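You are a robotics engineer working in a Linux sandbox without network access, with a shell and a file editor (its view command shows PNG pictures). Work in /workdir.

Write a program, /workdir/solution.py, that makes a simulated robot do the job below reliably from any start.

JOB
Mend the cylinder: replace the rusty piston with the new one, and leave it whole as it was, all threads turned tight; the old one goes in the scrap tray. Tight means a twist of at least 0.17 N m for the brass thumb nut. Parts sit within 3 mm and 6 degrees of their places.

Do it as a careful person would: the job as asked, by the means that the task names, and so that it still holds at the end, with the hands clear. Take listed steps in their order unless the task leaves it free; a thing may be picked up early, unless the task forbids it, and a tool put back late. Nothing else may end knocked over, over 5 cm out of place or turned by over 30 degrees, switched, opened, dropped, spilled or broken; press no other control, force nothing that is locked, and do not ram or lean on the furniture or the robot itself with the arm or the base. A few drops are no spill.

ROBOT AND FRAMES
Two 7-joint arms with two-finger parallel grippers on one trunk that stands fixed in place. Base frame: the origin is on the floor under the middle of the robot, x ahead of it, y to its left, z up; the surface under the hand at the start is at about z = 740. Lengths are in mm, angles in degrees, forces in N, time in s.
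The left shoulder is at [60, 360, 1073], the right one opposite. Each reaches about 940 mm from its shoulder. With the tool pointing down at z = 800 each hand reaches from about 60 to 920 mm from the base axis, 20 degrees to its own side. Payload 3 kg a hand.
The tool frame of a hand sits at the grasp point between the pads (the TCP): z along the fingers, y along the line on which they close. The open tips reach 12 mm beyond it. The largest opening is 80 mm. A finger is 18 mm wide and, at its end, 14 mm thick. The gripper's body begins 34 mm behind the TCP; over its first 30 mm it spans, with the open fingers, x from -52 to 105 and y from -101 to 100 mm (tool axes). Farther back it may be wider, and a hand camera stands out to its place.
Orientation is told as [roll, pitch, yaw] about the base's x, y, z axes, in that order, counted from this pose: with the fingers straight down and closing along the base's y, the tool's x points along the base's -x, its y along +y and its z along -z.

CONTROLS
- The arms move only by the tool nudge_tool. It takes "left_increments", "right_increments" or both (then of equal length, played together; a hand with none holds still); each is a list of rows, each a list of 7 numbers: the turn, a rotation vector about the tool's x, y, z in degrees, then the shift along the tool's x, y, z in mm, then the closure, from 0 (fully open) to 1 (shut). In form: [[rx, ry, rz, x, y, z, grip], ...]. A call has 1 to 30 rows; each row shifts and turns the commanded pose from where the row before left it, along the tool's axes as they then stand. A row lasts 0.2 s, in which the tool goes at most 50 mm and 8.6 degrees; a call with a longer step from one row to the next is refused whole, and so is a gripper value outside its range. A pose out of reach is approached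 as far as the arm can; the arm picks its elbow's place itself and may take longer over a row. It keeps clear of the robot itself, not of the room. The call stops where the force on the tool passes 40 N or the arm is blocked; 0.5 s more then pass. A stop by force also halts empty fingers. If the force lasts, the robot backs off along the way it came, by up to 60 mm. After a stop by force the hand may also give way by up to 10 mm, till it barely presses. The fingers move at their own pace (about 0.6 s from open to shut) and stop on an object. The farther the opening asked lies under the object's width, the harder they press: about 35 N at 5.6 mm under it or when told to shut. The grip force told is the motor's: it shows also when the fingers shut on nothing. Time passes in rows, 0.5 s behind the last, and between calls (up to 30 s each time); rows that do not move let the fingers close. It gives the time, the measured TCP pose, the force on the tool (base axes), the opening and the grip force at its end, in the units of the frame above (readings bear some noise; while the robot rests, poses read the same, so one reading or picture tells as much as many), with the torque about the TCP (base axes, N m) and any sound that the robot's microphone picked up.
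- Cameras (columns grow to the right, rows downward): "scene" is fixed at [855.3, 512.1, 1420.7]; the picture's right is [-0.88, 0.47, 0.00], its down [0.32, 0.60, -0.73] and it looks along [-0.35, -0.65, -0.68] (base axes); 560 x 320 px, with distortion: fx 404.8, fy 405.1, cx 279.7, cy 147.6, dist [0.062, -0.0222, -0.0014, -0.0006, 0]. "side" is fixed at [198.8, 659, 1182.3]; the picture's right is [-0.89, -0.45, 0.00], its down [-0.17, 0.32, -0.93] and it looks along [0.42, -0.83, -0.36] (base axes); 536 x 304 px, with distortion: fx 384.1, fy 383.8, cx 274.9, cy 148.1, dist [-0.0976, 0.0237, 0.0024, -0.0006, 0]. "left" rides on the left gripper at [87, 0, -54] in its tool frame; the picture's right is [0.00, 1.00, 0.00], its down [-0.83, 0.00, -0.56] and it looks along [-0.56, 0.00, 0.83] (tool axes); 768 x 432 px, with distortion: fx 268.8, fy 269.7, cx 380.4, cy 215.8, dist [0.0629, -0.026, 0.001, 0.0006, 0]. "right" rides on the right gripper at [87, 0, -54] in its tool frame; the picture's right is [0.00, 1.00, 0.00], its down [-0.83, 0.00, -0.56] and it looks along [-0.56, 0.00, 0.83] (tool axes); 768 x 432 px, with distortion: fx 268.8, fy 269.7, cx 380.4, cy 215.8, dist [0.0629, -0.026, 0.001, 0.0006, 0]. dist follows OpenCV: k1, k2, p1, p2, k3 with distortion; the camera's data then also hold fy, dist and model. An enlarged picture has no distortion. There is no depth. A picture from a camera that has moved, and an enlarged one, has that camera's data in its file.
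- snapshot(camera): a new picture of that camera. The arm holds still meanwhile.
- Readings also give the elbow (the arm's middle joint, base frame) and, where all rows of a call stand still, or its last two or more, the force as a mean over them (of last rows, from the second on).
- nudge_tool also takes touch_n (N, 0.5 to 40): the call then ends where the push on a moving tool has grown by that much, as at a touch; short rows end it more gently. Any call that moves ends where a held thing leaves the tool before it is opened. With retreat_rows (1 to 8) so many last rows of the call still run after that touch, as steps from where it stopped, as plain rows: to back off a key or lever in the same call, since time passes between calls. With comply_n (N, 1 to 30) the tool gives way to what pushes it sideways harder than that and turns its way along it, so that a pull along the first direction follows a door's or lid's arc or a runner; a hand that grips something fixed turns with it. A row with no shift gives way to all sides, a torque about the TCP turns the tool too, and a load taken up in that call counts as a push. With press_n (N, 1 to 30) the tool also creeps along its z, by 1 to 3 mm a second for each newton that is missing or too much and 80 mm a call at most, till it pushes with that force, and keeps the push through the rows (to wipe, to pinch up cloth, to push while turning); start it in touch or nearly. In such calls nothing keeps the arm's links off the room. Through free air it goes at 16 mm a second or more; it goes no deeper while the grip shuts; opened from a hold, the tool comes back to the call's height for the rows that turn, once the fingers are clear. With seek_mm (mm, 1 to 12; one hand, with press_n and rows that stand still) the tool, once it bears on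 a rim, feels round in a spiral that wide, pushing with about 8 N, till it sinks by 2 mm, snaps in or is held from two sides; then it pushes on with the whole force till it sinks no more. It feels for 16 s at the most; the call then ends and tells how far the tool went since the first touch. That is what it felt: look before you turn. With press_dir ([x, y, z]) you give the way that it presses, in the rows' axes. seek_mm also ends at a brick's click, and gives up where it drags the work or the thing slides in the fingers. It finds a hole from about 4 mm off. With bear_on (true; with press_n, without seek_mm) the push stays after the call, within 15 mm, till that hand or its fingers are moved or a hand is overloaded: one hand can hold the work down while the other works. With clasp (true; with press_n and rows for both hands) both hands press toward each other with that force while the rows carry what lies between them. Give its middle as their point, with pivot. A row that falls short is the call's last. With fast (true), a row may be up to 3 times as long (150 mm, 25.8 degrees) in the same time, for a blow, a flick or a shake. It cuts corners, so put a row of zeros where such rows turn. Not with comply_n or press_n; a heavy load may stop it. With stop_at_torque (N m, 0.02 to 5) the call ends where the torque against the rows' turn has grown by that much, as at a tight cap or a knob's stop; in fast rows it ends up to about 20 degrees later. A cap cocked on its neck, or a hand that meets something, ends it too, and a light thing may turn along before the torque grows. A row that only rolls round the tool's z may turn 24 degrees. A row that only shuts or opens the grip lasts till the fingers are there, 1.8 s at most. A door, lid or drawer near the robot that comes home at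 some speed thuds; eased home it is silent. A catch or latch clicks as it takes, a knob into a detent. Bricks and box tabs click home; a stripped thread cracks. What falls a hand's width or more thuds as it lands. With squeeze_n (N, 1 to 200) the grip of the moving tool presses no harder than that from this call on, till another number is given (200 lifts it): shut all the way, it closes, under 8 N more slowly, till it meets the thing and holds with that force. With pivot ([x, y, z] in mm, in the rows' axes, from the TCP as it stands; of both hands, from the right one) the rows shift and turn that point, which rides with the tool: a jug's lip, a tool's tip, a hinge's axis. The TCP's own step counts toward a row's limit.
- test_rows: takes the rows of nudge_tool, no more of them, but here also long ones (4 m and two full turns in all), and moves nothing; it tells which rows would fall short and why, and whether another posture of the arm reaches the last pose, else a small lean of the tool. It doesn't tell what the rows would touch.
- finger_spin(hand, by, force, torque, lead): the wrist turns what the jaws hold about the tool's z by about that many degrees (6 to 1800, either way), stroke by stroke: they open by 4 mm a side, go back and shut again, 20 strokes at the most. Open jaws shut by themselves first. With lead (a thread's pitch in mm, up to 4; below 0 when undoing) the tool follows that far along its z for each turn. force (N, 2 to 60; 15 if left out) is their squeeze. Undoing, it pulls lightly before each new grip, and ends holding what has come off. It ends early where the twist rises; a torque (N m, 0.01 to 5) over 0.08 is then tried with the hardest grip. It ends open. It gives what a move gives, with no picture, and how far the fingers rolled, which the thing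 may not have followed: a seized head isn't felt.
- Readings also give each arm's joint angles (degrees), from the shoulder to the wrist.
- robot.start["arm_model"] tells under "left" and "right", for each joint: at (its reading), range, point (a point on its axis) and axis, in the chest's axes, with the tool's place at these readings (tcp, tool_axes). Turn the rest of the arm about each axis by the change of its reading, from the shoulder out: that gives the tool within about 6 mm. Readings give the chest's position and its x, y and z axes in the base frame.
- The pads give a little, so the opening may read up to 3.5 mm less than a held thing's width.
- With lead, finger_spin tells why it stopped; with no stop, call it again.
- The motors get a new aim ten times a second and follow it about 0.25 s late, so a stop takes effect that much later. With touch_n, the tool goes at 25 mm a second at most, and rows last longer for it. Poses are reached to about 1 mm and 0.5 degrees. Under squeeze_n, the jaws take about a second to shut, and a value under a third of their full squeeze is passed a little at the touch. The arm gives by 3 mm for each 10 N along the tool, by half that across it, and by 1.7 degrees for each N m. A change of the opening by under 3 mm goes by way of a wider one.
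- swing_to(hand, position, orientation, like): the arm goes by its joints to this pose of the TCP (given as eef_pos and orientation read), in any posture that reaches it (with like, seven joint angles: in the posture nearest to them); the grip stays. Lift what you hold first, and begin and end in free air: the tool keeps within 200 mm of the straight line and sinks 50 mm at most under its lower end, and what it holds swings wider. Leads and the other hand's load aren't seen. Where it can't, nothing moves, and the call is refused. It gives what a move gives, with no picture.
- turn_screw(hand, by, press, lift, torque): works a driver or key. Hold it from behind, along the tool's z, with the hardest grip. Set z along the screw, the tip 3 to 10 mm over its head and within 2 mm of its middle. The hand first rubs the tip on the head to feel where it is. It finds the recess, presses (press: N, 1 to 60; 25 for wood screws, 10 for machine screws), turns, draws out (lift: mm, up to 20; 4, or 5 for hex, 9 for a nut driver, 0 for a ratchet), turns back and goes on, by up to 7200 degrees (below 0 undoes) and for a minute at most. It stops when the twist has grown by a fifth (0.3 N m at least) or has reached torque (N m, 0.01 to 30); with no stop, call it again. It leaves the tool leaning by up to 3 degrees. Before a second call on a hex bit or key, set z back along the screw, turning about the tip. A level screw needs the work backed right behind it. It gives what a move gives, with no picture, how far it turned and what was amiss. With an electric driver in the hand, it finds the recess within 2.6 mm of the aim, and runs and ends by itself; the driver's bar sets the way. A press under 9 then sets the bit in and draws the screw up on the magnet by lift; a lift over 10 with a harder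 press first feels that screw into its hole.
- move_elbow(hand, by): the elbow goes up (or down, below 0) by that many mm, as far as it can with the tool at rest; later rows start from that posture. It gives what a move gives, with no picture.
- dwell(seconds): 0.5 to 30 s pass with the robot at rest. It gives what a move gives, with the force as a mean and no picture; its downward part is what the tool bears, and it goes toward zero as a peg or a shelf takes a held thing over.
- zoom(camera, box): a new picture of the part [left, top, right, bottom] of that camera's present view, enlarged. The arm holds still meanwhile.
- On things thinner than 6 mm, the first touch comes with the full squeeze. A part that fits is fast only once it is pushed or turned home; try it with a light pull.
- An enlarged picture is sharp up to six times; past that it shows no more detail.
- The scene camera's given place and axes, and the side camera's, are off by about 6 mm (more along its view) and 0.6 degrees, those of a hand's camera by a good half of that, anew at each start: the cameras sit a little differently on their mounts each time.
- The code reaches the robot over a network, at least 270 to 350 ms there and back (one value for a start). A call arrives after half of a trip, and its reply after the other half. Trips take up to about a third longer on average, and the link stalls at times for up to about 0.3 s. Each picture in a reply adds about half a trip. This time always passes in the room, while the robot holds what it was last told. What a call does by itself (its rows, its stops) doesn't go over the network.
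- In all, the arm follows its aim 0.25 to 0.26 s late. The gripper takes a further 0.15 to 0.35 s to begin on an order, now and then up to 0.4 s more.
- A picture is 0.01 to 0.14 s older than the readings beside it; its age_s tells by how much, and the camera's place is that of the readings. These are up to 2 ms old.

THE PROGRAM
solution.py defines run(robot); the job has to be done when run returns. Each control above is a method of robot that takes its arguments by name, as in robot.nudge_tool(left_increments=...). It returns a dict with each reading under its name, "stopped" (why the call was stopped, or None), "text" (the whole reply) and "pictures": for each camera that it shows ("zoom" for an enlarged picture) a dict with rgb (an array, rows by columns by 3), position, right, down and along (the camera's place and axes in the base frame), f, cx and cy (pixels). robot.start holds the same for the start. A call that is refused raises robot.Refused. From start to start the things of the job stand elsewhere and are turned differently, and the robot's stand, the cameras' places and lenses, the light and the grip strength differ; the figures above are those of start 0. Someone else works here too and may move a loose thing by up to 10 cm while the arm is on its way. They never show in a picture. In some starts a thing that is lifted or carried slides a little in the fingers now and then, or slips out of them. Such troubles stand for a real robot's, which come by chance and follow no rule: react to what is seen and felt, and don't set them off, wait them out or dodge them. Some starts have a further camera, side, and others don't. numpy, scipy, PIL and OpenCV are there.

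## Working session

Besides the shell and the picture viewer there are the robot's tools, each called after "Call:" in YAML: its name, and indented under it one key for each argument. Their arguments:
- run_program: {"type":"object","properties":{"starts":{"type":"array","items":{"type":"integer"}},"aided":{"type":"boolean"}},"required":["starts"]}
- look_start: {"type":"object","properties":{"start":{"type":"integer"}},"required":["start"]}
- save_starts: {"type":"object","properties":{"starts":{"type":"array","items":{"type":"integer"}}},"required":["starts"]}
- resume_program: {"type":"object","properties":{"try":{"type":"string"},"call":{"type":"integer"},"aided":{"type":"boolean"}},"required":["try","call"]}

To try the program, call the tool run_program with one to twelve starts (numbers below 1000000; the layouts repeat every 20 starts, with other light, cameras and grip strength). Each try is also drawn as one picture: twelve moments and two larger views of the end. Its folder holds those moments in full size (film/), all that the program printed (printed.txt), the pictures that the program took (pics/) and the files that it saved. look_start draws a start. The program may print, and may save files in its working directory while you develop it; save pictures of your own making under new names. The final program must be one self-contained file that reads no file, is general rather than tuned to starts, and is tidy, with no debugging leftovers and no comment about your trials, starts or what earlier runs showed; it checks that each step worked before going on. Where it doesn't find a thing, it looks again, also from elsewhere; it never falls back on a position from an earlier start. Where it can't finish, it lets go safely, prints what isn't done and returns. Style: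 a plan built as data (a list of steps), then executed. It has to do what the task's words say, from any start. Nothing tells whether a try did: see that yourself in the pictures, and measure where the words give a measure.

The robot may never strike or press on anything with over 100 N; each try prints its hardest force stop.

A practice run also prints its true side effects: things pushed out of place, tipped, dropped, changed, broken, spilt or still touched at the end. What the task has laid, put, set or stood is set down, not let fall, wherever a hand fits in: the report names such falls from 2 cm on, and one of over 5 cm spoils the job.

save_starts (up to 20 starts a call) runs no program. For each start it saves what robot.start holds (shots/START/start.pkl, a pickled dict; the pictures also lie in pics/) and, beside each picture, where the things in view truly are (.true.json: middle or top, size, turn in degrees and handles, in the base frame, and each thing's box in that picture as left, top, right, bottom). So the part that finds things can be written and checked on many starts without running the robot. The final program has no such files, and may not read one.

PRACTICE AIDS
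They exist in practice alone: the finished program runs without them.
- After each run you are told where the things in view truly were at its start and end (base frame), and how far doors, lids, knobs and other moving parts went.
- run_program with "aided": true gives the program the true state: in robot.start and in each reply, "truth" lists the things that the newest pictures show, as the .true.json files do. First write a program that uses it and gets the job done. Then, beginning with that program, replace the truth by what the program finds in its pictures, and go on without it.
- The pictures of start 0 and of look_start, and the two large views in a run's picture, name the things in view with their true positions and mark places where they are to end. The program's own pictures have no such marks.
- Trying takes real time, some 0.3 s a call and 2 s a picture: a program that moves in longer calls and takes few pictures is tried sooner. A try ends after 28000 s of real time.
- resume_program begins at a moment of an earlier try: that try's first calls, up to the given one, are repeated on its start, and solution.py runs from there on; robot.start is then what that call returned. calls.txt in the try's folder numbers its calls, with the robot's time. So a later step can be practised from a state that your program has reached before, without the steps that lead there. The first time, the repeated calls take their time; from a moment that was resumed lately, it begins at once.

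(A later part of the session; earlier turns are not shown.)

```bash
cd /workdir; cat src/p2.py
```

```text
# ---------------------------------------------------------------- pictures

MAT_COLOUR = np.array([0.67, 1.0, 0.97])


@dataclass
class Patch:
    """A connected area of one colour, in undistorted picture coordinates at unit distance."""
    edge: np.ndarray
    middle: np.ndarray
    area: float


def middle_and_area(outline):
    """Of an outline given in thousandths."""
    moments = cv2.moments(outline)
    area = max(moments["m00"], 1e-9)
    return np.array([moments["m10"], moments["m01"]]) / area / 1000, area / 1e6


def white_balance(picture, otherwise):
    """The gains that give the mat its own colour in this camera."""
    pixels = picture["rgb"].reshape(-1, 3).astype(float)
    r, g, b = pixels.T
    on_mat = (g - r > 0.1 * (g + r + 10)) & (abs(b - g) < 0.15 * (b + g + 10)) & (g > 30)
    if on_mat.mean() < 0.05:
        return otherwise
    seen = np.median(pixels[on_mat], axis=0)
    return MAT_COLOUR * seen[1] / seen


def camera_pose(picture):
    pose = frame(picture["position"])
    axes = np.array([picture["right"], picture["down"], picture["along"]]).T
    pose[:3, :3] = Rotation.from_matrix(axes).as_matrix()
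    return pose


class Lens:
    def __init__(self, picture):
        self.focal = np.array([picture["f"], picture.get("fy", picture["f"])], float)
        self.centre = np.array([picture["cx"], picture["cy"]], float)
        self.bend = np.array(picture.get("dist", np.zeros(5)), float)
        self.size = np.array(picture["rgb"].shape[1::-1])

    def pixels(self, points):
        """Where points, given in the camera's frame, show; far outside if they do not."""
        x, y = (points[..., i] / np.maximum(points[..., 2], 1e-3) for i in (0, 1))
        k1, k2, p1, p2, k3 = self.bend
        shrink = np.minimum(1.0, 2.0 / np.maximum(np.hypot(x, y), 1e-9))
        x, y = x * shrink, y * shrink
        rr = x * x + y * y
        radial = 1 + rr * (k1 + rr * (k2 + rr * k3))
        bent = np.stack([x * radial + 2 * p1 * x * y + p2 * (rr + 2 * x * x),
                         y * radial + 2 * p2 * x * y + p1 * (rr + 2 * y * y)], axis=-1)
        return bent / shrink[..., None] * self.focal + self.centre

    def rays(self, pixels):
        bent = (np.asarray(pixels, float) - self.centre) / self.focal
        return cv2.undistortPoints(bent.reshape(-1, 1, 2), np.eye(3), self.bend).reshape(-1, 2)


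class View:
    """A picture, reduced to two colour contrasts, with the pose of its camera."""

    def __init__(self, picture, gains, correction=np.eye(4)):
        self.lens = Lens(picture)
        self.given = camera_pose(picture)
        self.pose = self.given @ correction
        r, g, b = cv2.split(cv2.GaussianBlur((picture["rgb"] * gains).astype(np.float32), (0, 0), 0.7))
        self.warm = (r - g) / (r + g + 10)
        self.yellow = (g - b) / (g + b + 10)
        self.light = g

    def mask(self, colour, but=()):
        """Where a colour shows, outside the outlines of the point sets `but`."""
        warm, yellow = self.warm, self.yellow
        mask = {
            "mat": lambda: (warm < -0.11) & (abs(yellow) < 0.1),
            "metal": lambda: (abs(warm + 0.01) < 0.07) & (abs(yellow) < 0.1),
            "wood": lambda: (warm > 0.03) & (yellow > 0.09),
            "brass": lambda: (yellow > np.where((self.light > 200) & (warm < 0.04), 0.17, 0.31)) & (abs(warm - 0.05) < 0.17),
            "blue": lambda: (yellow < -0.13) & (warm < -0.08),
            "red": lambda: warm > 0.33,
            "rust": lambda: (warm > 0.11) & (warm < 0.36) & (yellow > 0.04) & (yellow < 0.3) & (yellow < 1.4 * warm),
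        }[colour]().astype(np.uint8)
        for points in but:
            pixels = self.lens.pixels(apply(inverse(self.pose), points))
            cv2.fillConvexPoly(mask, cv2.convexHull(np.clip(pixels, -1e4, 1e4).round().astype(np.int32)), 0)
        return mask

    def sample(self, image, points, outside=np.nan):
        """The values of an image of this view at points in the room."""
        pixels = self.lens.pixels(apply(inverse(self.pose), points))
        return map_coordinates(image.astype(np.float32), [pixels[..., 1], pixels[..., 0]], order=1, cval=outside)

    def at_height(self, ray, height):
        direction = self.pose[:3, :3] @ [*ray, 1.0]
        return self.pose[:3, 3] + direction * (height - self.pose[2, 3]) / min(direction[2], -1e-3)

    def flattened(self, points):
        """Points in the room as undistorted picture coordinates."""
        local = apply(inverse(self.pose), points)
        return local[:, :2] / np.maximum(local[:, 2:], 1e-3)

    def patches(self, colour, near, but=()):
        """The patches of a colour; gaps and specks of 2 mm at the point `near` are smoothed away."""
        scale = self.lens.focal[0] / max(apply(inverse(self.pose), near)[2], 60.0)
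        brush = cv2.getStructuringElement(cv2.MORPH_ELLIPSE, (2 * int(1.2 * scale + 0.5) + 1,) * 2)
        mask = cv2.morphologyEx(cv2.morphologyEx(self.mask(colour, but), cv2.MORPH_CLOSE, brush), cv2.MORPH_OPEN, brush)
        found = []
        for contour in cv2.findContours(mask, cv2.RETR_EXTERNAL, cv2.CHAIN_APPROX_NONE)[0]:
            if len(contour) < 12:
                continue
            hull = cv2.convexHull(contour)
            points = contour[::max(1, len(contour) // 150), 0].astype(float)
            inside = np.all((points > 1) & (points < self.lens.size - 2), axis=1)
            outer = np.array([cv2.pointPolygonTest(hull, tuple(p), True) < 1 + 0.4 * scale for p in points])
            if (inside & outer).sum() < 8:
                continue
            points = points[inside & outer]
            outward = points - hull[:, 0].mean(0)
            points += 0.5 * outward / np.maximum(np.linalg.norm(outward, axis=1, keepdims=True), 1)
            outline = self.lens.rays(hull[:, 0]).astype(np.float32) * 1000
            found.append(Patch(self.lens.rays(points), *middle_and_area(outline)))
        return found

    def silhouette(self, points):
        """The outline of points in the room, in thousandths of undistorted picture coordinates."""
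        return cv2.convexHull(self.flattened(points).astype(np.float32) * 1000)

    def match(self, patch, kind, pose):
        """How many mm a patch lies from where a thing would show, and what share of its area it has."""
        middle, area = middle_and_area(self.silhouette(apply(pose, kind.hull)))
        depth = apply(inverse(self.pose) @ pose, kind.middle)[2]
        return np.linalg.norm(patch.middle - middle) * abs(depth), patch.area / area

    def patch_of(self, kind, pose, within, but=()):
        """The patch that shows a thing expected at this pose, or None."""
        matches = [(*self.match(patch, kind, pose), patch)
                   for patch in self.patches(kind.colour, apply(pose, kind.middle), but)]
        matches = [(distance, patch) for distance, share, patch in matches if distance < within and 0.4 < share < 2.2]
        return min(matches, key=lambda match: match[0])[1] if matches else None

    def sightings(self, kind, but):
        """Poses of all that could be this kind of thing standing on the mat, with their patches."""
        found = [(upright(self.at_height(patch.middle, MAT_LEVEL + kind.middle[2]) - kind.middle), patch)
                 for patch in self.patches(kind.colour, self.at_height((0, 0), MAT_LEVEL), but)]
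        return [(pose, patch) for pose, patch in found if 0.45 < self.match(patch, kind, pose)[1] < 2.0]


def outline_miss(camera, edge, kind, pose):
    """By what angle, in radians, each ray of a patch's edge misses the outline of a thing."""
    def beyond(points):
        local = apply(inverse(camera) @ pose, points)
        flat = local[:, :2] / np.maximum(local[:, 2:], 1.0)
        corners = flat[cv2.convexHull(flat.astype(np.float32), returnPoints=False)[:, 0]]
        normals = (np.roll(corners, -1, axis=0) - corners) @ [[0, -1], [1, 0]]
        normals /= np.linalg.norm(normals, axis=1, keepdims=True) + 1e-12
        return (edge @ normals.T - (corners * normals).sum(1)).max(1)
    return np.maximum(beyond(kind.hull), 0) + np.minimum(beyond(kind.core), 0)


def solve(misses, patches, spread, tolerance):
    """The values near zero that fit most misses to this tolerance, and the typical miss that is left.

    Errors along an edge hang together, so a patch counts as eight measurements.
    """
    def descend(start, scale):
        def residuals(values):
            miss = misses(values * spread)
            softened = np.sign(miss) * scale * np.sqrt(np.log1p((miss / scale) ** 2))
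            return np.r_[softened * np.sqrt(8 * patches / len(miss)) / tolerance, values]
        return least_squares(residuals, start, ftol=1e-3, xtol=1e-4, max_nfev=25)

    zero = np.zeros(len(spread))
    best = min((descend(start, tolerance) for start in (zero, descend(zero, 30 * tolerance).x)), key=lambda fit: fit.cost)
    return best.x * spread, np.percentile(abs(misses(best.x * spread)), 70)


def fit_outline(kind, seen, guess, spread, tolerance=0.3, axes=None):
    """Fit a pose to (view, patch) pairs; gives it and the typical miss in mm.

    `spread` says how far it may stray from the guess: three shifts and three turns
    in the frame `axes`, else in the thing's own about its middle; 0 holds one fast.
    """
    spread = np.array(spread, float)
    axes = guess @ frame(kind.middle) if axes is None else axes
    within = inverse(axes) @ guess
    ranges = [apart(view.pose, guess @ frame(kind.middle)) for view, _ in seen]

    def pose_at(values):
        change = np.zeros(6)
        change[spread > 0] = values
        return axes @ frame(change[:3], change[3:]) @ within

    def misses(values):
        return np.concatenate([distance * outline_miss(view.pose, patch.edge, kind, pose_at(values))
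                               for (view, patch), distance in zip(seen, ranges)])

    values, miss = solve(misses, len(seen), spread[spread > 0], tolerance)
    return pose_at(values), miss


def fit_cameras(seen, cylinder):
    """Fit the cameras' mounting errors and the cylinder's pose to (camera, view, patch, nut) sightings."""
    cameras = sorted({camera for camera, *_ in seen})

    def unpack(values):
        corrections = {camera: frame(v[:3], v[3:]) for camera, v in zip(cameras, values[3:].reshape(-1, 6))}
        return corrections, cylinder @ upright((*values[:2], 0), values[2])

    def misses(values):
        corrections, pose = unpack(values)
        return np.concatenate([apart(view.given, cylinder @ nut.seat)
                               * outline_miss(view.given @ corrections[camera], patch.edge[::3], NUT, pose @ nut.seat)
                               for camera, view, patch, nut in seen])

    values, miss = solve(misses, len(seen), np.array([15, 15, 3] + [4, 4, 4, 0.4, 0.4, 0.4] * len(cameras)), 0.2)
    return (*unpack(values), miss)


def crossing(seen):
    """The point nearest to the rays through the middles of (view, patch) pairs."""
    matrix, vector = np.zeros((3, 3)), np.zeros(3)
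    for view, patch in seen:
        ray = view.pose[:3, :3] @ [*patch.middle, 1.0]
        across = np.eye(3) - np.outer(ray, ray) / (ray @ ray)
        matrix, vector = matrix + across, vector + across @ view.pose[:3, 3]
    return np.linalg.solve(matrix, vector)


def search_plate(view, plate, xs, ys, but=()):
    """The likeliest pose of a bare metal rectangle on the mat, from a grid of places; None if there is none."""
    half_x, half_y, top = plate
    cell = xs[1] - xs[0]
    points = np.stack(np.meshgrid(xs, ys, [MAT_LEVEL + top], indexing="ij"), axis=-1)[:, :, 0]
    mat, metal = (view.sample(view.mask(colour, but), points, 0.0) for colour in ("mat", "metal"))
    count = int((np.hypot(half_x, half_y) + 12) / cell)
    u, v = np.meshgrid(*[np.arange(-count, count + 1) * cell] * 2, indexing="ij")
    best = (None, 0.5)
    for yaw in range(0, 180, 4):
        c, s = np.cos(np.radians(yaw)), np.sin(np.radians(yaw))
        out = np.maximum(abs(c * u + s * v) - half_x, abs(c * v - s * u) - half_y)
        inner, outer = ((ring / ring.sum()).astype(np.float32) for ring in ((out < 0) & (out > -10), (out > 0) & (out < 10)))
        score = (cv2.filter2D(metal - mat, -1, inner, borderType=cv2.BORDER_CONSTANT)
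                 + cv2.filter2D(mat - metal, -1, outer, borderType=cv2.BORDER_CONSTANT)) / 2
        i, j = np.unravel_index(score.argmax(), score.shape)
        if score[i, j] > best[1]:
            best = (upright((xs[i], ys[j], MAT_LEVEL), yaw), score[i, j])
    return best[0]


def fit_plate(view, plate, guess, screen=None):
    """Fit an upright pose to the edges where a metal rectangle meets the mat; None if too few show.

    Edges behind or right beside the outline of the points `screen` do not count.
    """
    *half, top = plate
    spots, normals = [], []
    for axis in (0, 1):
        along = np.arange(5 - half[1 - axis], half[1 - axis] - 4, 2.0)
        for sign in (-1, 1):
            spots += [np.roll([sign * half[axis], a], axis) for a in along]
            normals += [np.roll([sign, 0], axis)] * len(along)
    spots, normals = np.array(spots), np.array(normals, float)
    if screen is not None:
        outline = view.silhouette(screen)
        rays = view.flattened(apply(guess, np.c_[spots, np.full(len(spots), top)]))
        shown = [cv2.pointPolygonTest(outline, tuple(1000 * ray), True) < -35 for ray in rays]
        spots, normals = spots[shown], normals[shown]
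    slopes = np.c_[normals, np.radians(spots[:, 0] * normals[:, 1] - spots[:, 1] * normals[:, 0]), np.ones(len(spots))]
    pose = guess
    for span in (9.0, 5.0, 3.5):
        lines = spots[:, None] + normals[:, None] * np.linspace(-span, span, 41)[:, None]
        warm = view.sample(view.warm, apply(pose, np.dstack([lines, np.full(lines.shape[:2], top)])))
        inner, outer = warm[:, :5].mean(1), warm[:, -5:].mean(1)
        clear = np.isfinite(warm).all(1) & (abs(inner + 0.01) < 0.065) & (outer < -0.12)
        if clear.sum() < 20:
            return None
        share = (warm[clear] - outer[clear, None]) / (inner - outer)[clear, None]
        edge = span * (2 * np.clip((share - 0.3) / 0.4, 0, 1).mean(1) - 1)
        fit = least_squares(lambda v: np.r_[slopes[clear] @ v - edge, 3 * (v[3] - 0.3)], np.zeros(4),
                            loss="cauchy", f_scale=span / 12)
        pose = pose @ upright((*fit.x[:2], 0), fit.x[2])
    agreeing = abs(normals[clear][abs(fit.fun[:-1]) < 0.6]).sum(0)
    return pose if agreeing.min() >= 10 and agreeing.sum() >= 0.3 * len(spots) else None


def lying(middle, kind, yaw, tilt):
    """The pose of a thing whose middle is at a point and whose axis tilts toward a bearing."""
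    return upright(middle, yaw) @ frame(turn=(0, tilt, 0)) @ frame(-kind.middle)


def with_level_y(pose, kind):
    """The same pose of a round thing, turned about its axis until its y axis is level."""
    return lying(apply(pose, kind.middle), kind, np.degrees(np.arctan2(pose[1, 2], pose[0, 2])), tilt_of(pose))


def measure(kind, seen):
    """The pose of a thing that shows in several close views, however it lies; None if it is something else."""
    middle, whole = crossing(seen), replace(kind, core=kind.hull)
    pose, miss = fit_outline(whole, seen, lying(middle, kind, 0, 0), (20, 20, 20, 0, 0, 0))
    if miss > 0.5:
        pose, miss = min((fit_outline(whole, seen, lying(middle, kind, yaw, tilt), (20, 20, 20, 60, 60, 0))
                          for yaw in range(0, 360, 60) for tilt in (30, 80)), key=lambda fit: fit[1])
    if miss > 1.5:
        return None
    views = [view for view, _ in seen]
    if kind is NEW_PISTON:
        pose = max(pose, flipped(pose, kind.middle[2]), key=lambda pose: rod_shows(views, pose))
    if kind is NUT:
        pose = max(pose, flipped(pose, kind.holds[0].centre[2]), key=lambda pose: bore_shows(views, pose))
    return pose @ frame(turn=(0, 0, cover_turn(views, pose))) if kind is COVER else with_level_y(pose, kind)


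def rod_shows(views, pose):
    """How well the views bear out a piston's rod at this pose."""
    rod = apply(pose, [(0, 0, z) for z in range(30, 90, 4)])
    return (rod[:, 2].min() > TABLE_LEVEL) + np.mean([view.sample(view.mask("metal"), rod, 0.0) for view in views])


def bore_shows(views, pose):
    """How much darker than the face round it a nut's bore is at this pose, at the end that each view has."""
    def contrast(view):
        end = NUT_RIM[0][1] * (apply(inverse(pose), view.pose[:3, 3])[2] > 0)
        bore, face = (view.sample(view.light, apply(pose, lathe((radius, end))), 0.0).mean() for radius in (2.2, 5.2))
        return (face - bore) / (face + bore + 1)
    return sum(map(contrast, views))


def cover_turn(views, pose):
    """By what angle about its bush the cover's long edges are turned from this pose."""
    half_x, half_y, top = COVER_PLATE
    edges = [(x, side * half_y, top) for side in (-1, 1) for x in np.arange(4 - half_x, half_x, 4)]
    outward = np.sign(edges) * (0, 1.5, 0)

    def contrast(turn):
        inner, outer = (apply(pose @ frame(turn=(0, 0, turn)), edges + side * outward) for side in (-1, 1))
        return sum(np.minimum(abs(view.sample(image, inner, 0.0) - view.sample(image, outer, 0.0)), most).mean() / most
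                   for view in views for image, most in ((view.warm, 0.12), (view.light, 25.0)))
    return max(np.arange(0, 180, 1.0), key=contrast)
```

```bash
cd /workdir; cat src/p3.py
```

```text
# ---------------------------------------------------------------- an arm

FINGER_LENGTH, BODY_BEHIND = 12.0, 34.0     # from the TCP
HAND_RADIUS = 146.0                         # swept by the gripper's body as it rolls
WRIST_BEHIND, WRIST_ASIDE = 207.0, 88.0     # from the TCP
UPPER_ARM, FOREARM, FOREARM_KINK = 327.0, 393.0, np.radians(12.1)
WRIST_NEAR, WRIST_REACH = 275.0, 700.0      # from the shoulder
LEAST_BEND = 10.0                           # a straighter wrist flips over
ROLL_MIDDLE, ROLL_STROKE = -45.0, 288.0     # of the last joint
OVER_THINGS = 1010.0


def hand_boxes(opening, closing_to=None):
    """Wrist, body, camera and fingers as boxes in the tool's frame, by their lowest and highest corners."""
    inner = (closing_to or opening) / 2
    boxes = [[(-65, -65, -260), (65, 65, -150)], [(-52, -101, -150), (52, 101, -44)],
             [(-33, -94, -44), (33, 94, -BODY_BEHIND)], [(52, -32, -120), (98, 32, -48)]]
    for half, thick, back, front in ((9.5, 15, -12, FINGER_LENGTH), (14, 32, -BODY_BEHIND, -12)):
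        boxes += [[(-half, inner, back), (half, opening / 2 + thick, front)],
                  [(-half, -opening / 2 - thick, back), (half, -inner, front)]]
    return np.array(boxes)


def hand_points(opening, closing_to=None, spacing=9.0):
    return np.concatenate([lattice(*box, spacing) for box in hand_boxes(opening, closing_to)])


def corners_of(boxes):
    return np.array([list(product(*box.T)) for box in boxes])


def gap_to(boxes, points):
    """The smallest gap between boxes and points."""
    points = points[:, None]
    return np.maximum(boxes[:, 0] - points, points - boxes[:, 1]).max(2).min()


class Arm:
    """One arm with its gripper and hand camera."""

    def __init__(self, robot, name):
        self.robot, self.name = robot, name
        self.side = 1 if name == "right" else -1
        start = robot.start
        self.shoulder = np.add(start["chest position"], start["arm_model"][name]["point"][1])
        self.rest = tool_pose((350, -480 * self.side, 1100), 0)
        self.easy_joints = start[f"{name}_joint angles"]
        self.read(start)
        self.closure = 1 - min(self.opening, 80.0) / 80
        picture = start["pictures"][name]
        self.lens, self.gains = Lens(picture), white_balance(picture, np.ones(3))
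        self.mounts = [inverse(self.pose) @ camera_pose(picture)]
        self.correction = np.eye(4)     # of the camera's given pose
        self.load = None
        self.stuck = False              # whether its posture has held up a move

    def read(self, reply):
        def reading(key):
            return reply[f"{self.name}_{key}"]
        self.pose = frame(reading("eef_pos"))
        self.pose[:3, :3] = Rotation.from_euler("xyz", reading("orientation"), degrees=True).as_matrix()
        self.pose = self.pose @ FINGERS_DOWN
        self.force = np.array(reply.get(f"{self.name}_mean force", reading("ft_force")))
        self.twist = -self.pose[:3, 2] @ reading("wrist_torque")    # against a clockwise roll
        self.opening = reading("opening")
        self.roll = reading("joint angles")[6]

    @property
    def mount(self):
        """The camera's given pose in the tool's frame, averaged over all looks."""
        return np.mean(self.mounts, axis=0)

    def look(self, points=None, margin=10.0):
        """A view through the hand camera, enlarged round these points if any are given."""
        if points is None:
            picture = self.robot.snapshot(camera=self.name)["pictures"][self.name]
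            self.gains = white_balance(picture, self.gains)
        else:
            local = apply(inverse(self.pose @ self.mount @ self.correction), points)
            pixels = self.lens.pixels(local)
            border = margin * self.lens.focal[0] / max(local[:, 2].min(), 50.0)
            low = np.clip(pixels.min(0) - border, 0, self.lens.size - 40)
            high = np.clip(pixels.max(0) + border, low + 38, self.lens.size - 1)
            picture = self.robot.zoom(camera=self.name, box=[int(v) for v in (*low, *high)])["pictures"]["zoom"]
        view = View(picture, self.gains, self.correction)
        self.mounts.append(inverse(self.pose) @ view.given)
        self.pose[:3, 3] = apply(view.given, inverse(self.mount)[:3, 3])
        return view

    # ---- reach

    def bearing(self, point):
        offset = point - self.shoulder
        return np.degrees(np.arctan2(offset[..., 1], offset[..., 0]))

    def forearm(self, tool):
        """The forearm's direction with the elbow up, and by how many degrees the wrist or elbow is then cramped."""
        z = tool[..., :3, 2]
        hub = tool[..., :3, 3] - WRIST_BEHIND * z - self.shoulder
        aside = unit(np.cross(z, np.cross(unit(hub * (1, 1, 0)) - (0, 0, 0.6), z)))
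        wrist = hub - WRIST_ASIDE * aside
        span = np.linalg.norm(wrist, axis=-1, keepdims=True)
        fold = np.arccos(np.clip((FOREARM ** 2 + span ** 2 - UPPER_ARM ** 2) / (2 * FOREARM * span), -1, 1))
        pitch = np.arcsin(wrist[..., 2:] / span) - fold - FOREARM_KINK
        forearm = np.cos(pitch) * unit(wrist * (1, 1, 0)) + np.sin(pitch) * (0, 0, 1)
        bend = np.degrees(np.arcsin(np.clip((forearm * aside).sum(-1), -1, 1)))
        return forearm, np.maximum(LEAST_BEND - bend, (WRIST_NEAR - span[..., 0]) / 5)

    def middle_yaw(self, tool):
        """The yaw at which the last joint is in the middle of its range, for a tool at this place and lean."""
        x, y, _ = along_axes(tool, np.cross(self.forearm(tool)[0], tool[..., :3, 2]))
        yaw = tool_yaw(tool) + np.degrees(np.arctan2(x, y))
        return nearest_angle(yaw, self.bearing(tool[..., :3, 3])) - self.side * ROLL_MIDDLE

    def yaw(self):
        """The tool's yaw, counted on through whole turns as the last joint has it."""
        return nearest_angle(tool_yaw(self.pose), self.middle_yaw(self.pose) - self.side * (self.roll - ROLL_MIDDLE))

    def roll_room(self, way):
        """How far the tool can still roll clockwise (way 1) or the other way (-1)."""
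        return ROLL_STROKE / 2 + way * (self.yaw() - self.middle_yaw(self.pose))

    def overreach(self, tool):
        """By how many mm a pose lies beyond comfortable reach."""
        x, y, z = along_axes(tool, self.shoulder - tool[..., :3, 3])
        return np.hypot(z + WRIST_BEHIND, np.hypot(x, y) - WRIST_ASIDE) - WRIST_REACH

    def strain(self, tool, wound=0.0):
        """How ill a pose suits the arm, which is best wound this far back from the middle of its clockwise roll."""
        roll = nearest_angle(tool_yaw(tool) - self.middle_yaw(tool), 0)
        overreach, cramp = self.overreach(tool), self.forearm(tool)[1]
        return np.where((overreach > 0) | (cramp > 0) | (abs(roll) > max(130, wound + 6)), np.inf,
                        abs(roll - wound) / 120 + np.maximum(0, overreach + 50) / 40 + np.maximum(0, cramp + 12) / 8)

    def within_reach(self, tool):
        """A high, upright pose, shifted to or from the shoulder as far as the arm needs."""
        while self.overreach(tool) > 0 or self.forearm(tool)[1] > 0:
            tool = frame(unit((self.shoulder - tool[:3, 3]) * (1, 1, 0)) * 5 * np.sign(self.overreach(tool))) @ tool
        return tool

    # ---- moving

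    def row(self, turn=(0, 0, 0), shift=(0, 0, 0)):
        return [*map(float, turn), *map(float, shift), float(self.closure)]

    def jaw_rows(self, opening):
        self.closure = 1 - opening / 80
        return [self.row()]

    def roll_rows(self, angle, step=24.0):
        count = int(np.ceil(abs(angle) / step))
        return [self.row(turn=(0, 0, angle / count)) for _ in range(count)]

    def path(self, targets, step):
        """Poses a row apart on straight moves through the targets; a wide turn goes the way that the last joint allows."""
        poses, first = [self.pose], self.yaw()
        for target in targets:
            here = poses[-1]
            last = nearest_angle(tool_yaw(target), first)
            if abs(last - first) > 10:
                last = nearest_angle(last, self.middle_yaw(target))
            lean = frame(turn=(0, 0, -first)) @ here
            change = turn_of(inverse(lean) @ frame(turn=(0, 0, -last)) @ target)
            angle = abs(last - first) + np.linalg.norm(change)
            count = max(1, int(np.ceil(max(apart(here, target) / step, angle / 8))))
            for share in np.arange(1, count + 1) / count:
                pose = frame(turn=(0, 0, first + share * (last - first))) @ lean @ frame(turn=share * change)
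                pose[:3, 3] = here[:3, 3] + share * (target[:3, 3] - here[:3, 3])
                poses.append(pose)
            first = last
        return poses

    def rows_through(self, targets, step):
        poses = self.path(targets, step)
        steps = [inverse(a) @ b for a, b in zip(poses, poses[1:])]
        return [self.row(turn_of(s), s[:3, 3]) for s in steps]

    def play(self, rows, **options):
        """Run rows; gives the reason if they were stopped. Notices a lost load."""
        stopped = None
        for first in range(0, len(rows), 30):
            reply = self.robot.nudge_tool(**{f"{self.name}_increments": rows[first:first + 30]}, **options)
            self.read(reply)
            stopped = reply["stopped"]
            if self.load:
                self.load.thing.pose = self.pose @ self.load.grip
                if self.opening < self.load.hold.width - 4 or "left the tool" in (stopped or ""):
                    self.lose_load()
            if stopped:
                break
        return stopped

    def lose_load(self):
        lost, self.load = self.load.thing, None
        lost.sure = False
        raise Setback(f"the {lost.name} slipped out of the fingers")

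    def set_jaws(self, opening, **options):
        self.play(self.jaw_rows(opening), **options)

    def glide(self, targets, step=35.0):
        """Move through free air."""
        stopped = self.play(self.rows_through(targets, step))
        if stopped or apart(self.pose, targets[-1]) > 12 or turned(self.pose, targets[-1]) > 8:
            self.stuck = True
            raise Setback(f"the {self.name} arm did not get where it was going")

    def move(self, *targets, step=35.0):
        """Move through free air, with a pause at each corner so that it is not cut."""
        self.glide(np.repeat(targets, 2, axis=0)[:-1], step)

    def creep(self, target, force=6.0, step=5.0):
        """Move slowly until something is touched; gives whether it was."""
        return bool(self.play(self.rows_through([target], step), touch_n=force))

    def approach(self, target):
        """Creep to a pose where nothing should be in the way, and take out most of the error that is left."""
        for _ in range(4):
            error = target[:3, 3] - self.pose[:3, 3]
            way = np.linalg.norm(error * (1, 1, 0.6))
            if way < 1.0 and turned(self.pose, target) < 1.0:
                break
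            short = 14 * unit(error) if way > 15 else 0.3 * error * (way < 4)
            if self.creep(frame(-short) @ target):
                if apart(self.pose, target) > 3:
                    raise Setback(f"something is in the way of the {self.name} hand")
                break

    def rise(self, height):
        if self.pose[2, 3] < height - 3:
            self.move(raised(self.pose, height - self.pose[2, 3]), step=20.0)

    def unknot(self):
        """Leave a bad posture: elbow up, hand up, and then by the joints to the rest pose."""
        self.stuck = False
        self.read(self.robot.move_elbow(hand=self.name, by=150))
        self.rise(OVER_THINGS)
        self.read(self.robot.swing_to(hand=self.name, position=self.rest[:3, 3].tolist(), orientation=[0, 0, 0],
                                      like=list(self.easy_joints)))

    def go_to_rest(self):
        if apart(self.pose, self.rest) > 20:
            self.move(raised(self.pose, max(0, OVER_THINGS - self.pose[2, 3])), self.rest)
```

```bash
cd /workdir; cat src/p4.py
```

```text
# ---------------------------------------------------------------- the bench

CELL = 4.0
GRID_X, GRID_Y = np.arange(200, 1050, CELL), np.arange(-750, 750, CELL)
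GRID = np.stack(np.meshgrid(GRID_X, GRID_Y, [MAT_LEVEL], indexing="ij"), axis=-1)[:, :, 0]


def columns(points):
    """Points with more below them, down to the table: what a hand meets on its way down."""
    return np.concatenate([points[points[:, 2] - drop > TABLE_LEVEL] - (0, 0, drop) for drop in range(0, 140, 20)])


class Bench:
    """What is known of the things on the table."""

    def __init__(self):
        self.nuts = [Thing(name, NUT, frame((side * STUD_OFFSET, 0, NUT_SEAT)), STUD_TOP - NUT_SEAT, True)
                     for name, side in (("first nut", -1), ("second nut", 1))]
        self.cover = Thing("cover", COVER, frame((0, 0, COVER_SEAT)), ROD_TOP - COVER_SEAT, True)
        self.tray = Thing("scrap tray", TRAY)
        self.things = {thing.name: thing for thing in (
            *self.nuts, self.cover, self.tray,
            Thing("rusty piston", RUSTY_PISTON, frame((0, 0, PISTON_SEAT)), BARREL_TOP - PISTON_SEAT, True),
            Thing("new piston", NEW_PISTON, frame((0, 0, PISTON_SEAT)), BARREL_TOP - PISTON_SEAT))}
        self.cylinder = None
        self.mat_seen = np.zeros(GRID.shape[:2], np.uint8)
        self.mat, self.mat_half = None, None    # its x points away from the robot
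        self.leaflet, self.leaflet_seen = None, 100.0   # its foot runs along y; the best view showed so much of it

    def pose_of(self, thing):
        return raised(self.cylinder @ thing.seat, thing.proud) if thing.fitted else thing.pose

    def others(self, thing):
        """The other things whose places are known, with their poses."""
        return [(other, self.pose_of(other)) for other in self.things.values()
                if other is not thing and self.pose_of(other) is not None]

    def look_alikes(self, thing):
        """The outlines of the other things of the same colour, a little widened."""
        return [apply(pose, 1.12 * (other.kind.hull - other.kind.middle) + other.kind.middle)
                for other, pose in self.others(thing)
                if other.kind.colour == thing.kind.colour and (other.fitted or other.sure)]

    def patch_of(self, view, thing, pose, within):
        return view.patch_of(thing.kind, pose, within, self.look_alikes(thing))

    def beyond_mat(self, points):
        return (abs(apply(inverse(self.mat), points)[..., :2]) - self.mat_half).max(-1)

    def in_tray(self, point, margin=0.0):
        return bool(np.all(abs(apply(inverse(self.tray.pose), point)[:2]) < TRAY_HALF - margin))

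    # ---- taking in views

    def take_in(self, view):
        """Bring everything up to date from a wide view; gives the loose things that it shows."""
        self.note_mat(view)
        self.note_cylinder(view, 4.0)
        if self.mat is None or self.cylinder is None:
            return []
        self.note_leaflet(view)
        return [thing for thing in self.things.values() if not thing.fitted and self.note_thing(view, thing)]

    def note_mat(self, view):
        bare = view.sample(view.mask("mat"), GRID, 0.0) > 0.5
        self.mat_seen |= cv2.morphologyEx(bare.astype(np.uint8), cv2.MORPH_OPEN, np.ones((7, 7), np.uint8))
        count, labels, stats, _ = cv2.connectedComponentsWithStats(self.mat_seen)
        pieces = [i for i in range(1, count) if stats[i, cv2.CC_STAT_AREA] * CELL ** 2 > 10000]
        if pieces:
            points = GRID[np.isin(labels, pieces)][:, :2]
            middle, _, angle = cv2.minAreaRect(points.astype(np.float32))
            self.mat = upright((*middle, MAT_LEVEL), nearest_angle(angle, 0, 90))
            self.mat_half = abs((points - middle) @ self.mat[:2, :2]).max(0)

    def note_leaflet(self, view):
        """Look behind the mat for the straight line where bare table gives way to paper."""
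        gaps, alongs = np.arange(0, 220, 3.0), np.arange(-400, 400, 8.0)
        points = np.stack(np.meshgrid(gaps, alongs, [0.0], indexing="ij"), axis=-1)[:, :, 0]
        masks = [view.mask(colour) for colour in ("wood", "metal")]
        for yaw in np.arange(-15, 16, 1.5):
            edge = self.mat @ upright((self.mat_half[0], 0, TABLE_LEVEL - MAT_LEVEL), yaw)
            wood, paper = (view.sample(mask, apply(edge, points), 0.0) for mask in masks)
            lengths = 8.0 * (wood[:-3] * paper[3:]).sum(1)
            if lengths.max() > self.leaflet_seen:
                self.leaflet, self.leaflet_seen = edge @ frame((gaps[lengths.argmax()], 0, 0)), lengths.max()

    def note_cylinder(self, view, tolerance):
        """Check the cylinder's place by its base plate and follow it if it has moved; gives whether it was seen."""
        def fit(guess):
            cover = guess @ self.cover.seat if self.cover.fitted else self.cover.pose
            return fit_plate(view, BASE_PLATE, guess, apply(cover, COVER.skin))

        pose = None if self.cylinder is None else fit(self.cylinder)
        if pose is None:
            pose = search_plate(view, BASE_PLATE, GRID_X, GRID_Y)
            pose = None if pose is None else fit(pose)
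        if pose is None:
            return False
        if self.cylinder is None:
            self.cylinder = pose
        before = self.cylinder
        yaw = nearest_angle(yaw_of(pose), yaw_of(before), 180)
        moved = max(apart(upright(pose[:3, 3], yaw) @ nut.seat, before @ nut.seat) for nut in self.nuts)
        share = 0.0 if moved < tolerance else 0.5 if moved < 3 else 1.0
        self.cylinder = upright(before[:3, 3] + share * (pose - before)[:3, 3],
                                yaw_of(before) + share * (yaw - yaw_of(before)))
        return True

    def note_thing(self, view, thing):
        """Follow a loose thing to the nearest patch that could be it; gives whether there is one."""
        kind, before = thing.kind, thing.pose
        if before is not None and self.patch_of(view, thing, before, 8.0):
            return True
        found = [(pose, patch) for pose, patch in view.sightings(kind, self.look_alikes(thing))
                 if self.beyond_mat(pose[:3, 3]) < 70]
        if kind is TRAY:
            fits = [fit_outline(kind, [(view, patch)], pose @ upright((0, 0, 0), yaw), (50, 50, 0, 0, 0, 90), 1.0)
                    for pose, patch in found for yaw in (0, 60, 120)]
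            poses = [pose for pose, miss in sorted(fits, key=lambda fit: fit[1]) if miss < 8]
        elif before is None:
            poses = sorted((pose for pose, _ in found), key=lambda pose: self.beyond_mat(pose[:3, 3]))
        else:
            poses = [upright(pose[:3, 3], heading_of(before)) for pose, _ in found if apart(pose, before) < 130]
            poses.sort(key=lambda pose: apart(pose, before))
        if poses:
            thing.pose, thing.sure = poses[0], kind is TRAY
        return bool(poses)

    def cover_on_its_back(self, view, near, within):
        """The cover's pose near a point, taking it that its bush is hidden underneath; None if no plate shows there."""
        span = np.arange(-within - 70, within + 70, 2.0)
        pose = search_plate(view, COVER_PLATE, near[0] + span, near[1] + span, [apply(self.cylinder, CYLINDER_SKIN)])
        if pose is not None and np.linalg.norm((pose[:3, 3] - near)[:2]) < within:
            return flipped(pose, COVER.holds[0].centre[2])
        return None

    def candidates(self, thing, views):
        """Points where the last view and an earlier one agree on a patch that could be the thing; likeliest first."""
        kind, points = thing.kind, []
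        *earlier, last = [[(view, patch) for patch in view.patches(kind.colour, view.at_height((0, 0), MAT_LEVEL),
                                                                   self.look_alikes(thing))] for view in views]
        for pair in product(sum(earlier, []), last):
            if apart(pair[0][0].pose, pair[1][0].pose) > 50:
                point = crossing(pair)
                matches = [view.match(patch, kind, frame(point - kind.middle)) for view, patch in pair]
                beyond = self.beyond_mat(point)
                if (all(distance < 3 + kind.middle[2] / 4 and 0.2 < share < 2.5 for distance, share in matches)
                        and beyond < 200 and TABLE_LEVEL - 10 < point[2] < MAT_LEVEL + (170 if beyond < 0 else 45)):
                    points.append(point)
        if thing.pose is None:
            return sorted(points, key=self.beyond_mat)
        plate = self.cover_on_its_back(views[-1], thing.pose[:3, 3], 250.0) if kind is COVER and earlier else None
        return (sorted(points, key=lambda point: np.linalg.norm((point - thing.pose[:3, 3])[:2]))
                + ([] if plate is None else [plate[:3, 3]]))

    def sight_gap(self, thing, point, eye):
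        """How narrowly the line of sight to a thing at a point misses the others."""
        offsets = columns(self.obstacles(thing)) - point
        return np.linalg.norm(np.cross(offsets[offsets[:, 2] > 0], unit(eye - point)), axis=1).min(initial=np.inf)

    def settle(self, thing, pose):
        """Record a measured pose, made exact where the thing rests level or sits on the cylinder."""
        if thing.kind is COVER and pose[:3, 0] @ thing.pose[:3, 0] < 0:
            pose = pose @ frame(turn=(0, 0, 180))
        offset = (inverse(self.cylinder @ thing.seat) @ pose)[:3, 3]
        thing.pose, thing.sure = pose, True
        if tilt_of(pose) < 10 and np.hypot(*offset[:2]) < 4 and offset[2] < thing.entry:
            thing.fitted, thing.proud = True, max(offset[2], 0.0)
        elif not 5 < tilt_of(pose) < 175:
            pose = upright(pose[:3, 3], heading_of(pose)) @ frame(turn=(180 * (tilt_of(pose) > 90), 0, 0))
            foot = apply(pose, thing.kind.skin)[:, 2].min()
            levels = (TABLE_LEVEL, MAT_LEVEL + TRAY_FLOOR * self.in_tray(pose[:3, 3]), MAT_LEVEL + BASE_TOP)
            thing.pose = raised(pose, next((level - foot for level in levels if abs(level + 0.7 - foot) < 2.2), 0.0))

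    def stands_on_mat(self, thing):
        return not thing.fitted and thing.sure and tilt_of(thing.pose) < 0.1 and abs(thing.pose[2, 3] - MAT_LEVEL) < 0.1

    # ---- room for the hand

    def before_leaflet(self, points):
        """How far points are, along the table, from where the leaflet may lean."""
        gap = self.mat_half[0] + LEAFLET_GAP - apply(inverse(self.mat), points)[..., 0]
        if self.leaflet is not None:
            gap = np.maximum(gap, -apply(inverse(self.leaflet), points)[..., 0])
        return gap + (points[..., 2] - TABLE_LEVEL) * np.tan(LEAFLET_SLOPE)

    def free_height(self, pose, depth):
        """The height from which a hand that hangs this deep under its TCP can go and turn anywhere near a place."""
        over_cylinder = MAT_LEVEL + ROD_TOP + 18 + depth
        gap = self.before_leaflet(np.array([*pose[:2, 3], over_cylinder + BODY_BEHIND])) - HAND_RADIUS - 10
        return over_cylinder + np.clip(-gap / np.tan(LEAFLET_SLOPE), 0, max(0, LEAFLET_TOP - over_cylinder - 15))

    def obstacles(self, but):
        """Points on the cylinder and on all things but one."""
        return np.concatenate([apply(self.cylinder, CYLINDER_SKIN),
                               *(apply(pose, other.kind.skin) for other, pose in self.others(but))])

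    def clear_heights(self, tools, load):
        """For each tool pose, the lowest height at which hand and load pass over everything, even if the load slides."""
        def cells(points):
            return tuple(np.clip(np.round((points[:, :2] - GRID[0, 0, :2]) / CELL), 0, np.subtract(GRID.shape[:2], 1)).astype(int).T)

        relief = np.clip(MAT_LEVEL - self.before_leaflet(GRID) / np.tan(LEAFLET_SLOPE), MAT_LEVEL + 12, LEAFLET_TOP)
        obstacles = self.obstacles(load.thing)
        np.maximum.at(relief, cells(obstacles), obstacles[:, 2])
        relief = cv2.dilate(relief, np.ones((7, 7))) + 10
        skin = apply(load.grip, load.thing.kind.skin)
        body = np.r_[hand_points(load.hold.width), skin, skin + (0, 0, load.thing.kind.play)]
        placed = (apply(tool, body) for tool in tools)
        return np.array([tool[2, 3] + (relief[cells(points)] - points[:, 2]).max() for tool, points in zip(tools, placed)])

    def leeway(self, tools, load):
        """For each tool pose, the gap between the open hand and the leaflet; 0 where it would meet the table."""
        corners = np.einsum("tij,bcj->tbci", tools[:, :3, :3], corners_of(hand_boxes(load.hold.opening)))
        corners += tools[:, None, None, :3, 3]
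        levels = np.where(self.beyond_mat(corners).min(2) < 6, MAT_LEVEL, TABLE_LEVEL)
        return self.before_leaflet(corners).min((1, 2)) * ((corners[..., 2].min(2) - levels).min(1) > 2)

    def parking(self, thing, arms):
        """Poses on bare mat for a thing: roomy, near the cylinder, on its own side of it and in reach of both arms."""
        radius = np.hypot(*thing.kind.skin[:, :2].T).max()
        spots = GRID[::5, ::5].reshape(-1, 3)
        room = np.minimum(CELL * cv2.distanceTransform(self.mat_seen, cv2.DIST_L2, 5)[::5, ::5].ravel(),
                          KDTree(self.obstacles(thing)[:, :2]).query(spots[:, :2])[0])
        spots, room = spots[room > radius + 8], room[room > radius + 8]
        far = np.max([np.linalg.norm((spots - arm.shoulder)[:, :2], axis=1) for arm in arms], axis=0)
        from_bore, from_seat = (np.linalg.norm((spots - pose[:3, 3])[:, :2], axis=1)
                                for pose in (self.cylinder, self.cylinder @ thing.seat))
        score = (abs(from_bore - 180) + 0.8 * (from_seat - from_bore)
                 + 3 * np.maximum(0, radius + 45 - room) + 0.7 * np.maximum(0, far - 740))
        return [upright(spot) for spot in spots[np.argsort(score)[:40]]]


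# ---------------------------------------------------------------- choosing hand, grip and place

HOVER = 55.0        # over a thing, for a last look at it
MOST_LEAN = 58.0
MEETING = (480.0, 0.0, 1050.0)     # the hands meet at this height, over bare mat near this point


def cheapest(options, work_out, enough):
    """The best (cost, result) from (cost, option) pairs, where work_out(option) gives a further cost and a result.

    The search ends once `enough` options have proved possible.
    """
    best = (np.inf, None)
    for cost, option in sorted(options, key=lambda pair: pair[0]):
        if cost >= best[0] or enough == 0:
            break
        more, result = work_out(option)
        enough -= bool(np.isfinite(more))
        if cost + more < best[0]:
            best = (cost + more, result)
    return best


def ways_to_hold(thing, holds, leans, exact=False):
    """(cost, load) pairs, with the earlier holds the cheaper."""
    return [(0.5 * rank, Load(thing, hold, hold.grip(yaw, lean), exact))
            for (rank, hold), lean, yaw in product(enumerate(holds), leans, (0,) if thing.kind.is_round else (0, 180))]


class Planner:
    """Works out, for the bench as it is now, how a thing gets to a place."""

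    def __init__(self, bench, arms, thing, tried):
        self.bench, self.arms, self.thing = bench, arms, thing
        self.tried = tried      # (arm, tool pose) pairs that did not work out
        self.obstacles = columns(bench.obstacles(thing))
        self.spots = bench.parking(thing, arms)
        self.takings = {}       # for each arm, the (cost, load) pairs with which it could take the thing over

    def goals(self, place):
        if place == "cylinder":
            return [self.bench.cylinder @ self.thing.seat]
        if place == "tray":
            floor = raised(self.bench.tray.pose, TRAY_FLOOR)
            return [floor] + [floor @ frame((-45 * side, 0, 19.5), (0, 90 * side, 0)) for side in (1, -1)]
        return self.spots

    def best_tool(self, arm, load, poses, any_turn, tips=(0,), wound=0.0, near=None):
        """The cost of the best tool pose that has the load at one of these poses, and that tool pose.

        The load may be tipped about its y by any of the angles `tips`. Turning away from the pose `near` costs extra.
        """
        def crowding(option):
            tool, leeway = option
            boxes, back = hand_boxes(load.hold.opening), inverse(tool)
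            room = min(leeway, gap_to(boxes, apply(back, self.obstacles)))
            if room < 1 or gap_to(boxes, apply(back, columns(apply(tool @ load.grip, self.thing.kind.skin)))) < 2:
                return np.inf, None
            again = sum(other is arm and apart(tool, pose) < 15 and turned(tool, pose) < 25 for other, pose in self.tried)
            return max(0, 25 - room) / 12 + 1.5 * again, tool

        turns = TURNS if any_turn else TURNS[:1]
        tipped = np.array([frame(turn=(0, tip, 0)) @ inverse(load.grip) for tip in tips])
        tools = np.reshape(poses, (-1, 1, 1, 4, 4)) @ turns[:, None] @ tipped
        costs = 0.05 * np.arange(len(poses))[:, None, None] + np.abs(tips) / 4 + lean_of(tools) / 10 + arm.strain(tools, wound)
        if near is not None:
            costs += abs(nearest_angle(tool_yaw(tools) - tool_yaw(near), 0)) / 80
        possible = np.isfinite(costs) & (lean_of(tools) < MOST_LEAN) & (arm.overreach(raised(tools, 2 * HOVER)) < 0)
        options = zip(tools[possible], self.bench.leeway(tools[possible], load))
        return cheapest([(cost, option) for cost, option in zip(costs[possible], options) if option[1] > 1], crowding, 30)

    def delivery(self, arm, load, place, near=None):
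        """The cost of bringing a load to a place, and the tool's pose there."""
        kind = self.thing.kind
        if place == "other hand":
            return self.meeting(arm, load)
        if place == "cylinder":
            wound = ROLL_STROKE / 2 * (kind is NUT)
            return self.best_tool(arm, load, self.goals(place) * load.exact, kind.is_round, wound=wound, near=None if wound else near)
        tips = (0, -12, 12) if place == "mat" and not load.exact else (0,)
        return self.best_tool(arm, load, self.goals(place), True, tips, near=near)

    def meeting(self, giver, load):
        """The cost of passing a load on so that it can be stood on the mat; both tool poses and the new load."""
        kind, options = self.thing.kind, []
        taker = next(arm for arm in self.arms if arm is not giver)
        skin = hand_points(load.hold.opening, load.hold.width, 14.0)
        spot = raised(min(self.spots, key=lambda spot: apart(spot, frame(MEETING))), MEETING[2] - MAT_LEVEL)
        if taker not in self.takings:
            self.takings[taker] = [(cost + self.delivery(taker, taken, "mat")[0], taken)
                                   for cost, taken in ways_to_hold(self.thing, kind.holds, kind.leans)]
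        for (cost, taken), turn in product(self.takings[taker], TURNS if kind.is_round else TURNS[:1]):
            across = load.grip @ turn @ inverse(taken.grip)     # the taker's tool in the giver's frame
            if cost < np.inf and tilt_of(across) > 60:
                tools = spot @ frame(turn=(giver.side * tilt_of(across) / 2, 0, 0)) @ TURNS @ FINGERS_DOWN
                skews = np.linalg.norm(tools[:, :3, :3] @ across[:3, 2] - tools[:, :3, 2] * (1, -1, 1), axis=1)
                tools, skews = tools[skews < 0.25], skews[skews < 0.25]
                costs = cost + tilt_of(across) / 30 + 3 * skews + giver.strain(tools) + taker.strain(tools @ across)
                options += [(total, (tool, tool @ across, taken)) for total, tool in zip(costs, tools)]

        def crowding(option):
            tool, other, taken = option
            points = apply(inverse(other) @ tool, skin)
            room = min(gap_to(hand_boxes(taken.hold.opening, taken.hold.width), points + (0, 0, back))
                       for back in (0, 20, 40))
            return max(0, 20 - room) / 6 if room > 2 else np.inf, option
        return cheapest(options, crowding, 30)

    def pick(self, place, at_work):
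        """The arm, load and tool pose with which the thing is best started on its way to a place, or None."""
        thing, kind, pose = self.thing, self.thing.kind, self.bench.pose_of(self.thing)
        plain = ways_to_hold(thing, kind.holds[:1], kind.leans, exact=True) if tilt_of(pose) < 0.1 else []
        if thing.fitted and kind is NUT:
            pose = raised(pose, THREAD_LENGTH - thing.proud)
        loose = [] if thing.fitted else ways_to_hold(thing, kind.holds, range(-180, 180, 5))
        wound = 100.0 * (kind is NUT and place == "cylinder")
        for ways in (plain, loose):
            options = []
            for arm, (cost, load) in product(self.arms, ways):
                taking, tool = self.best_tool(arm, load, [pose], kind.is_round, wound=wound * load.exact)
                options.append((cost + taking + (arm is not at_work), (arm, load, tool)))
            for to in (place, "mat") + ("other hand",) * (ways is loose):
                _, choice = cheapest(options, lambda option: (self.delivery(*option[:2], to)[0], option), 10)
                if choice:
                    return choice
        return None
```

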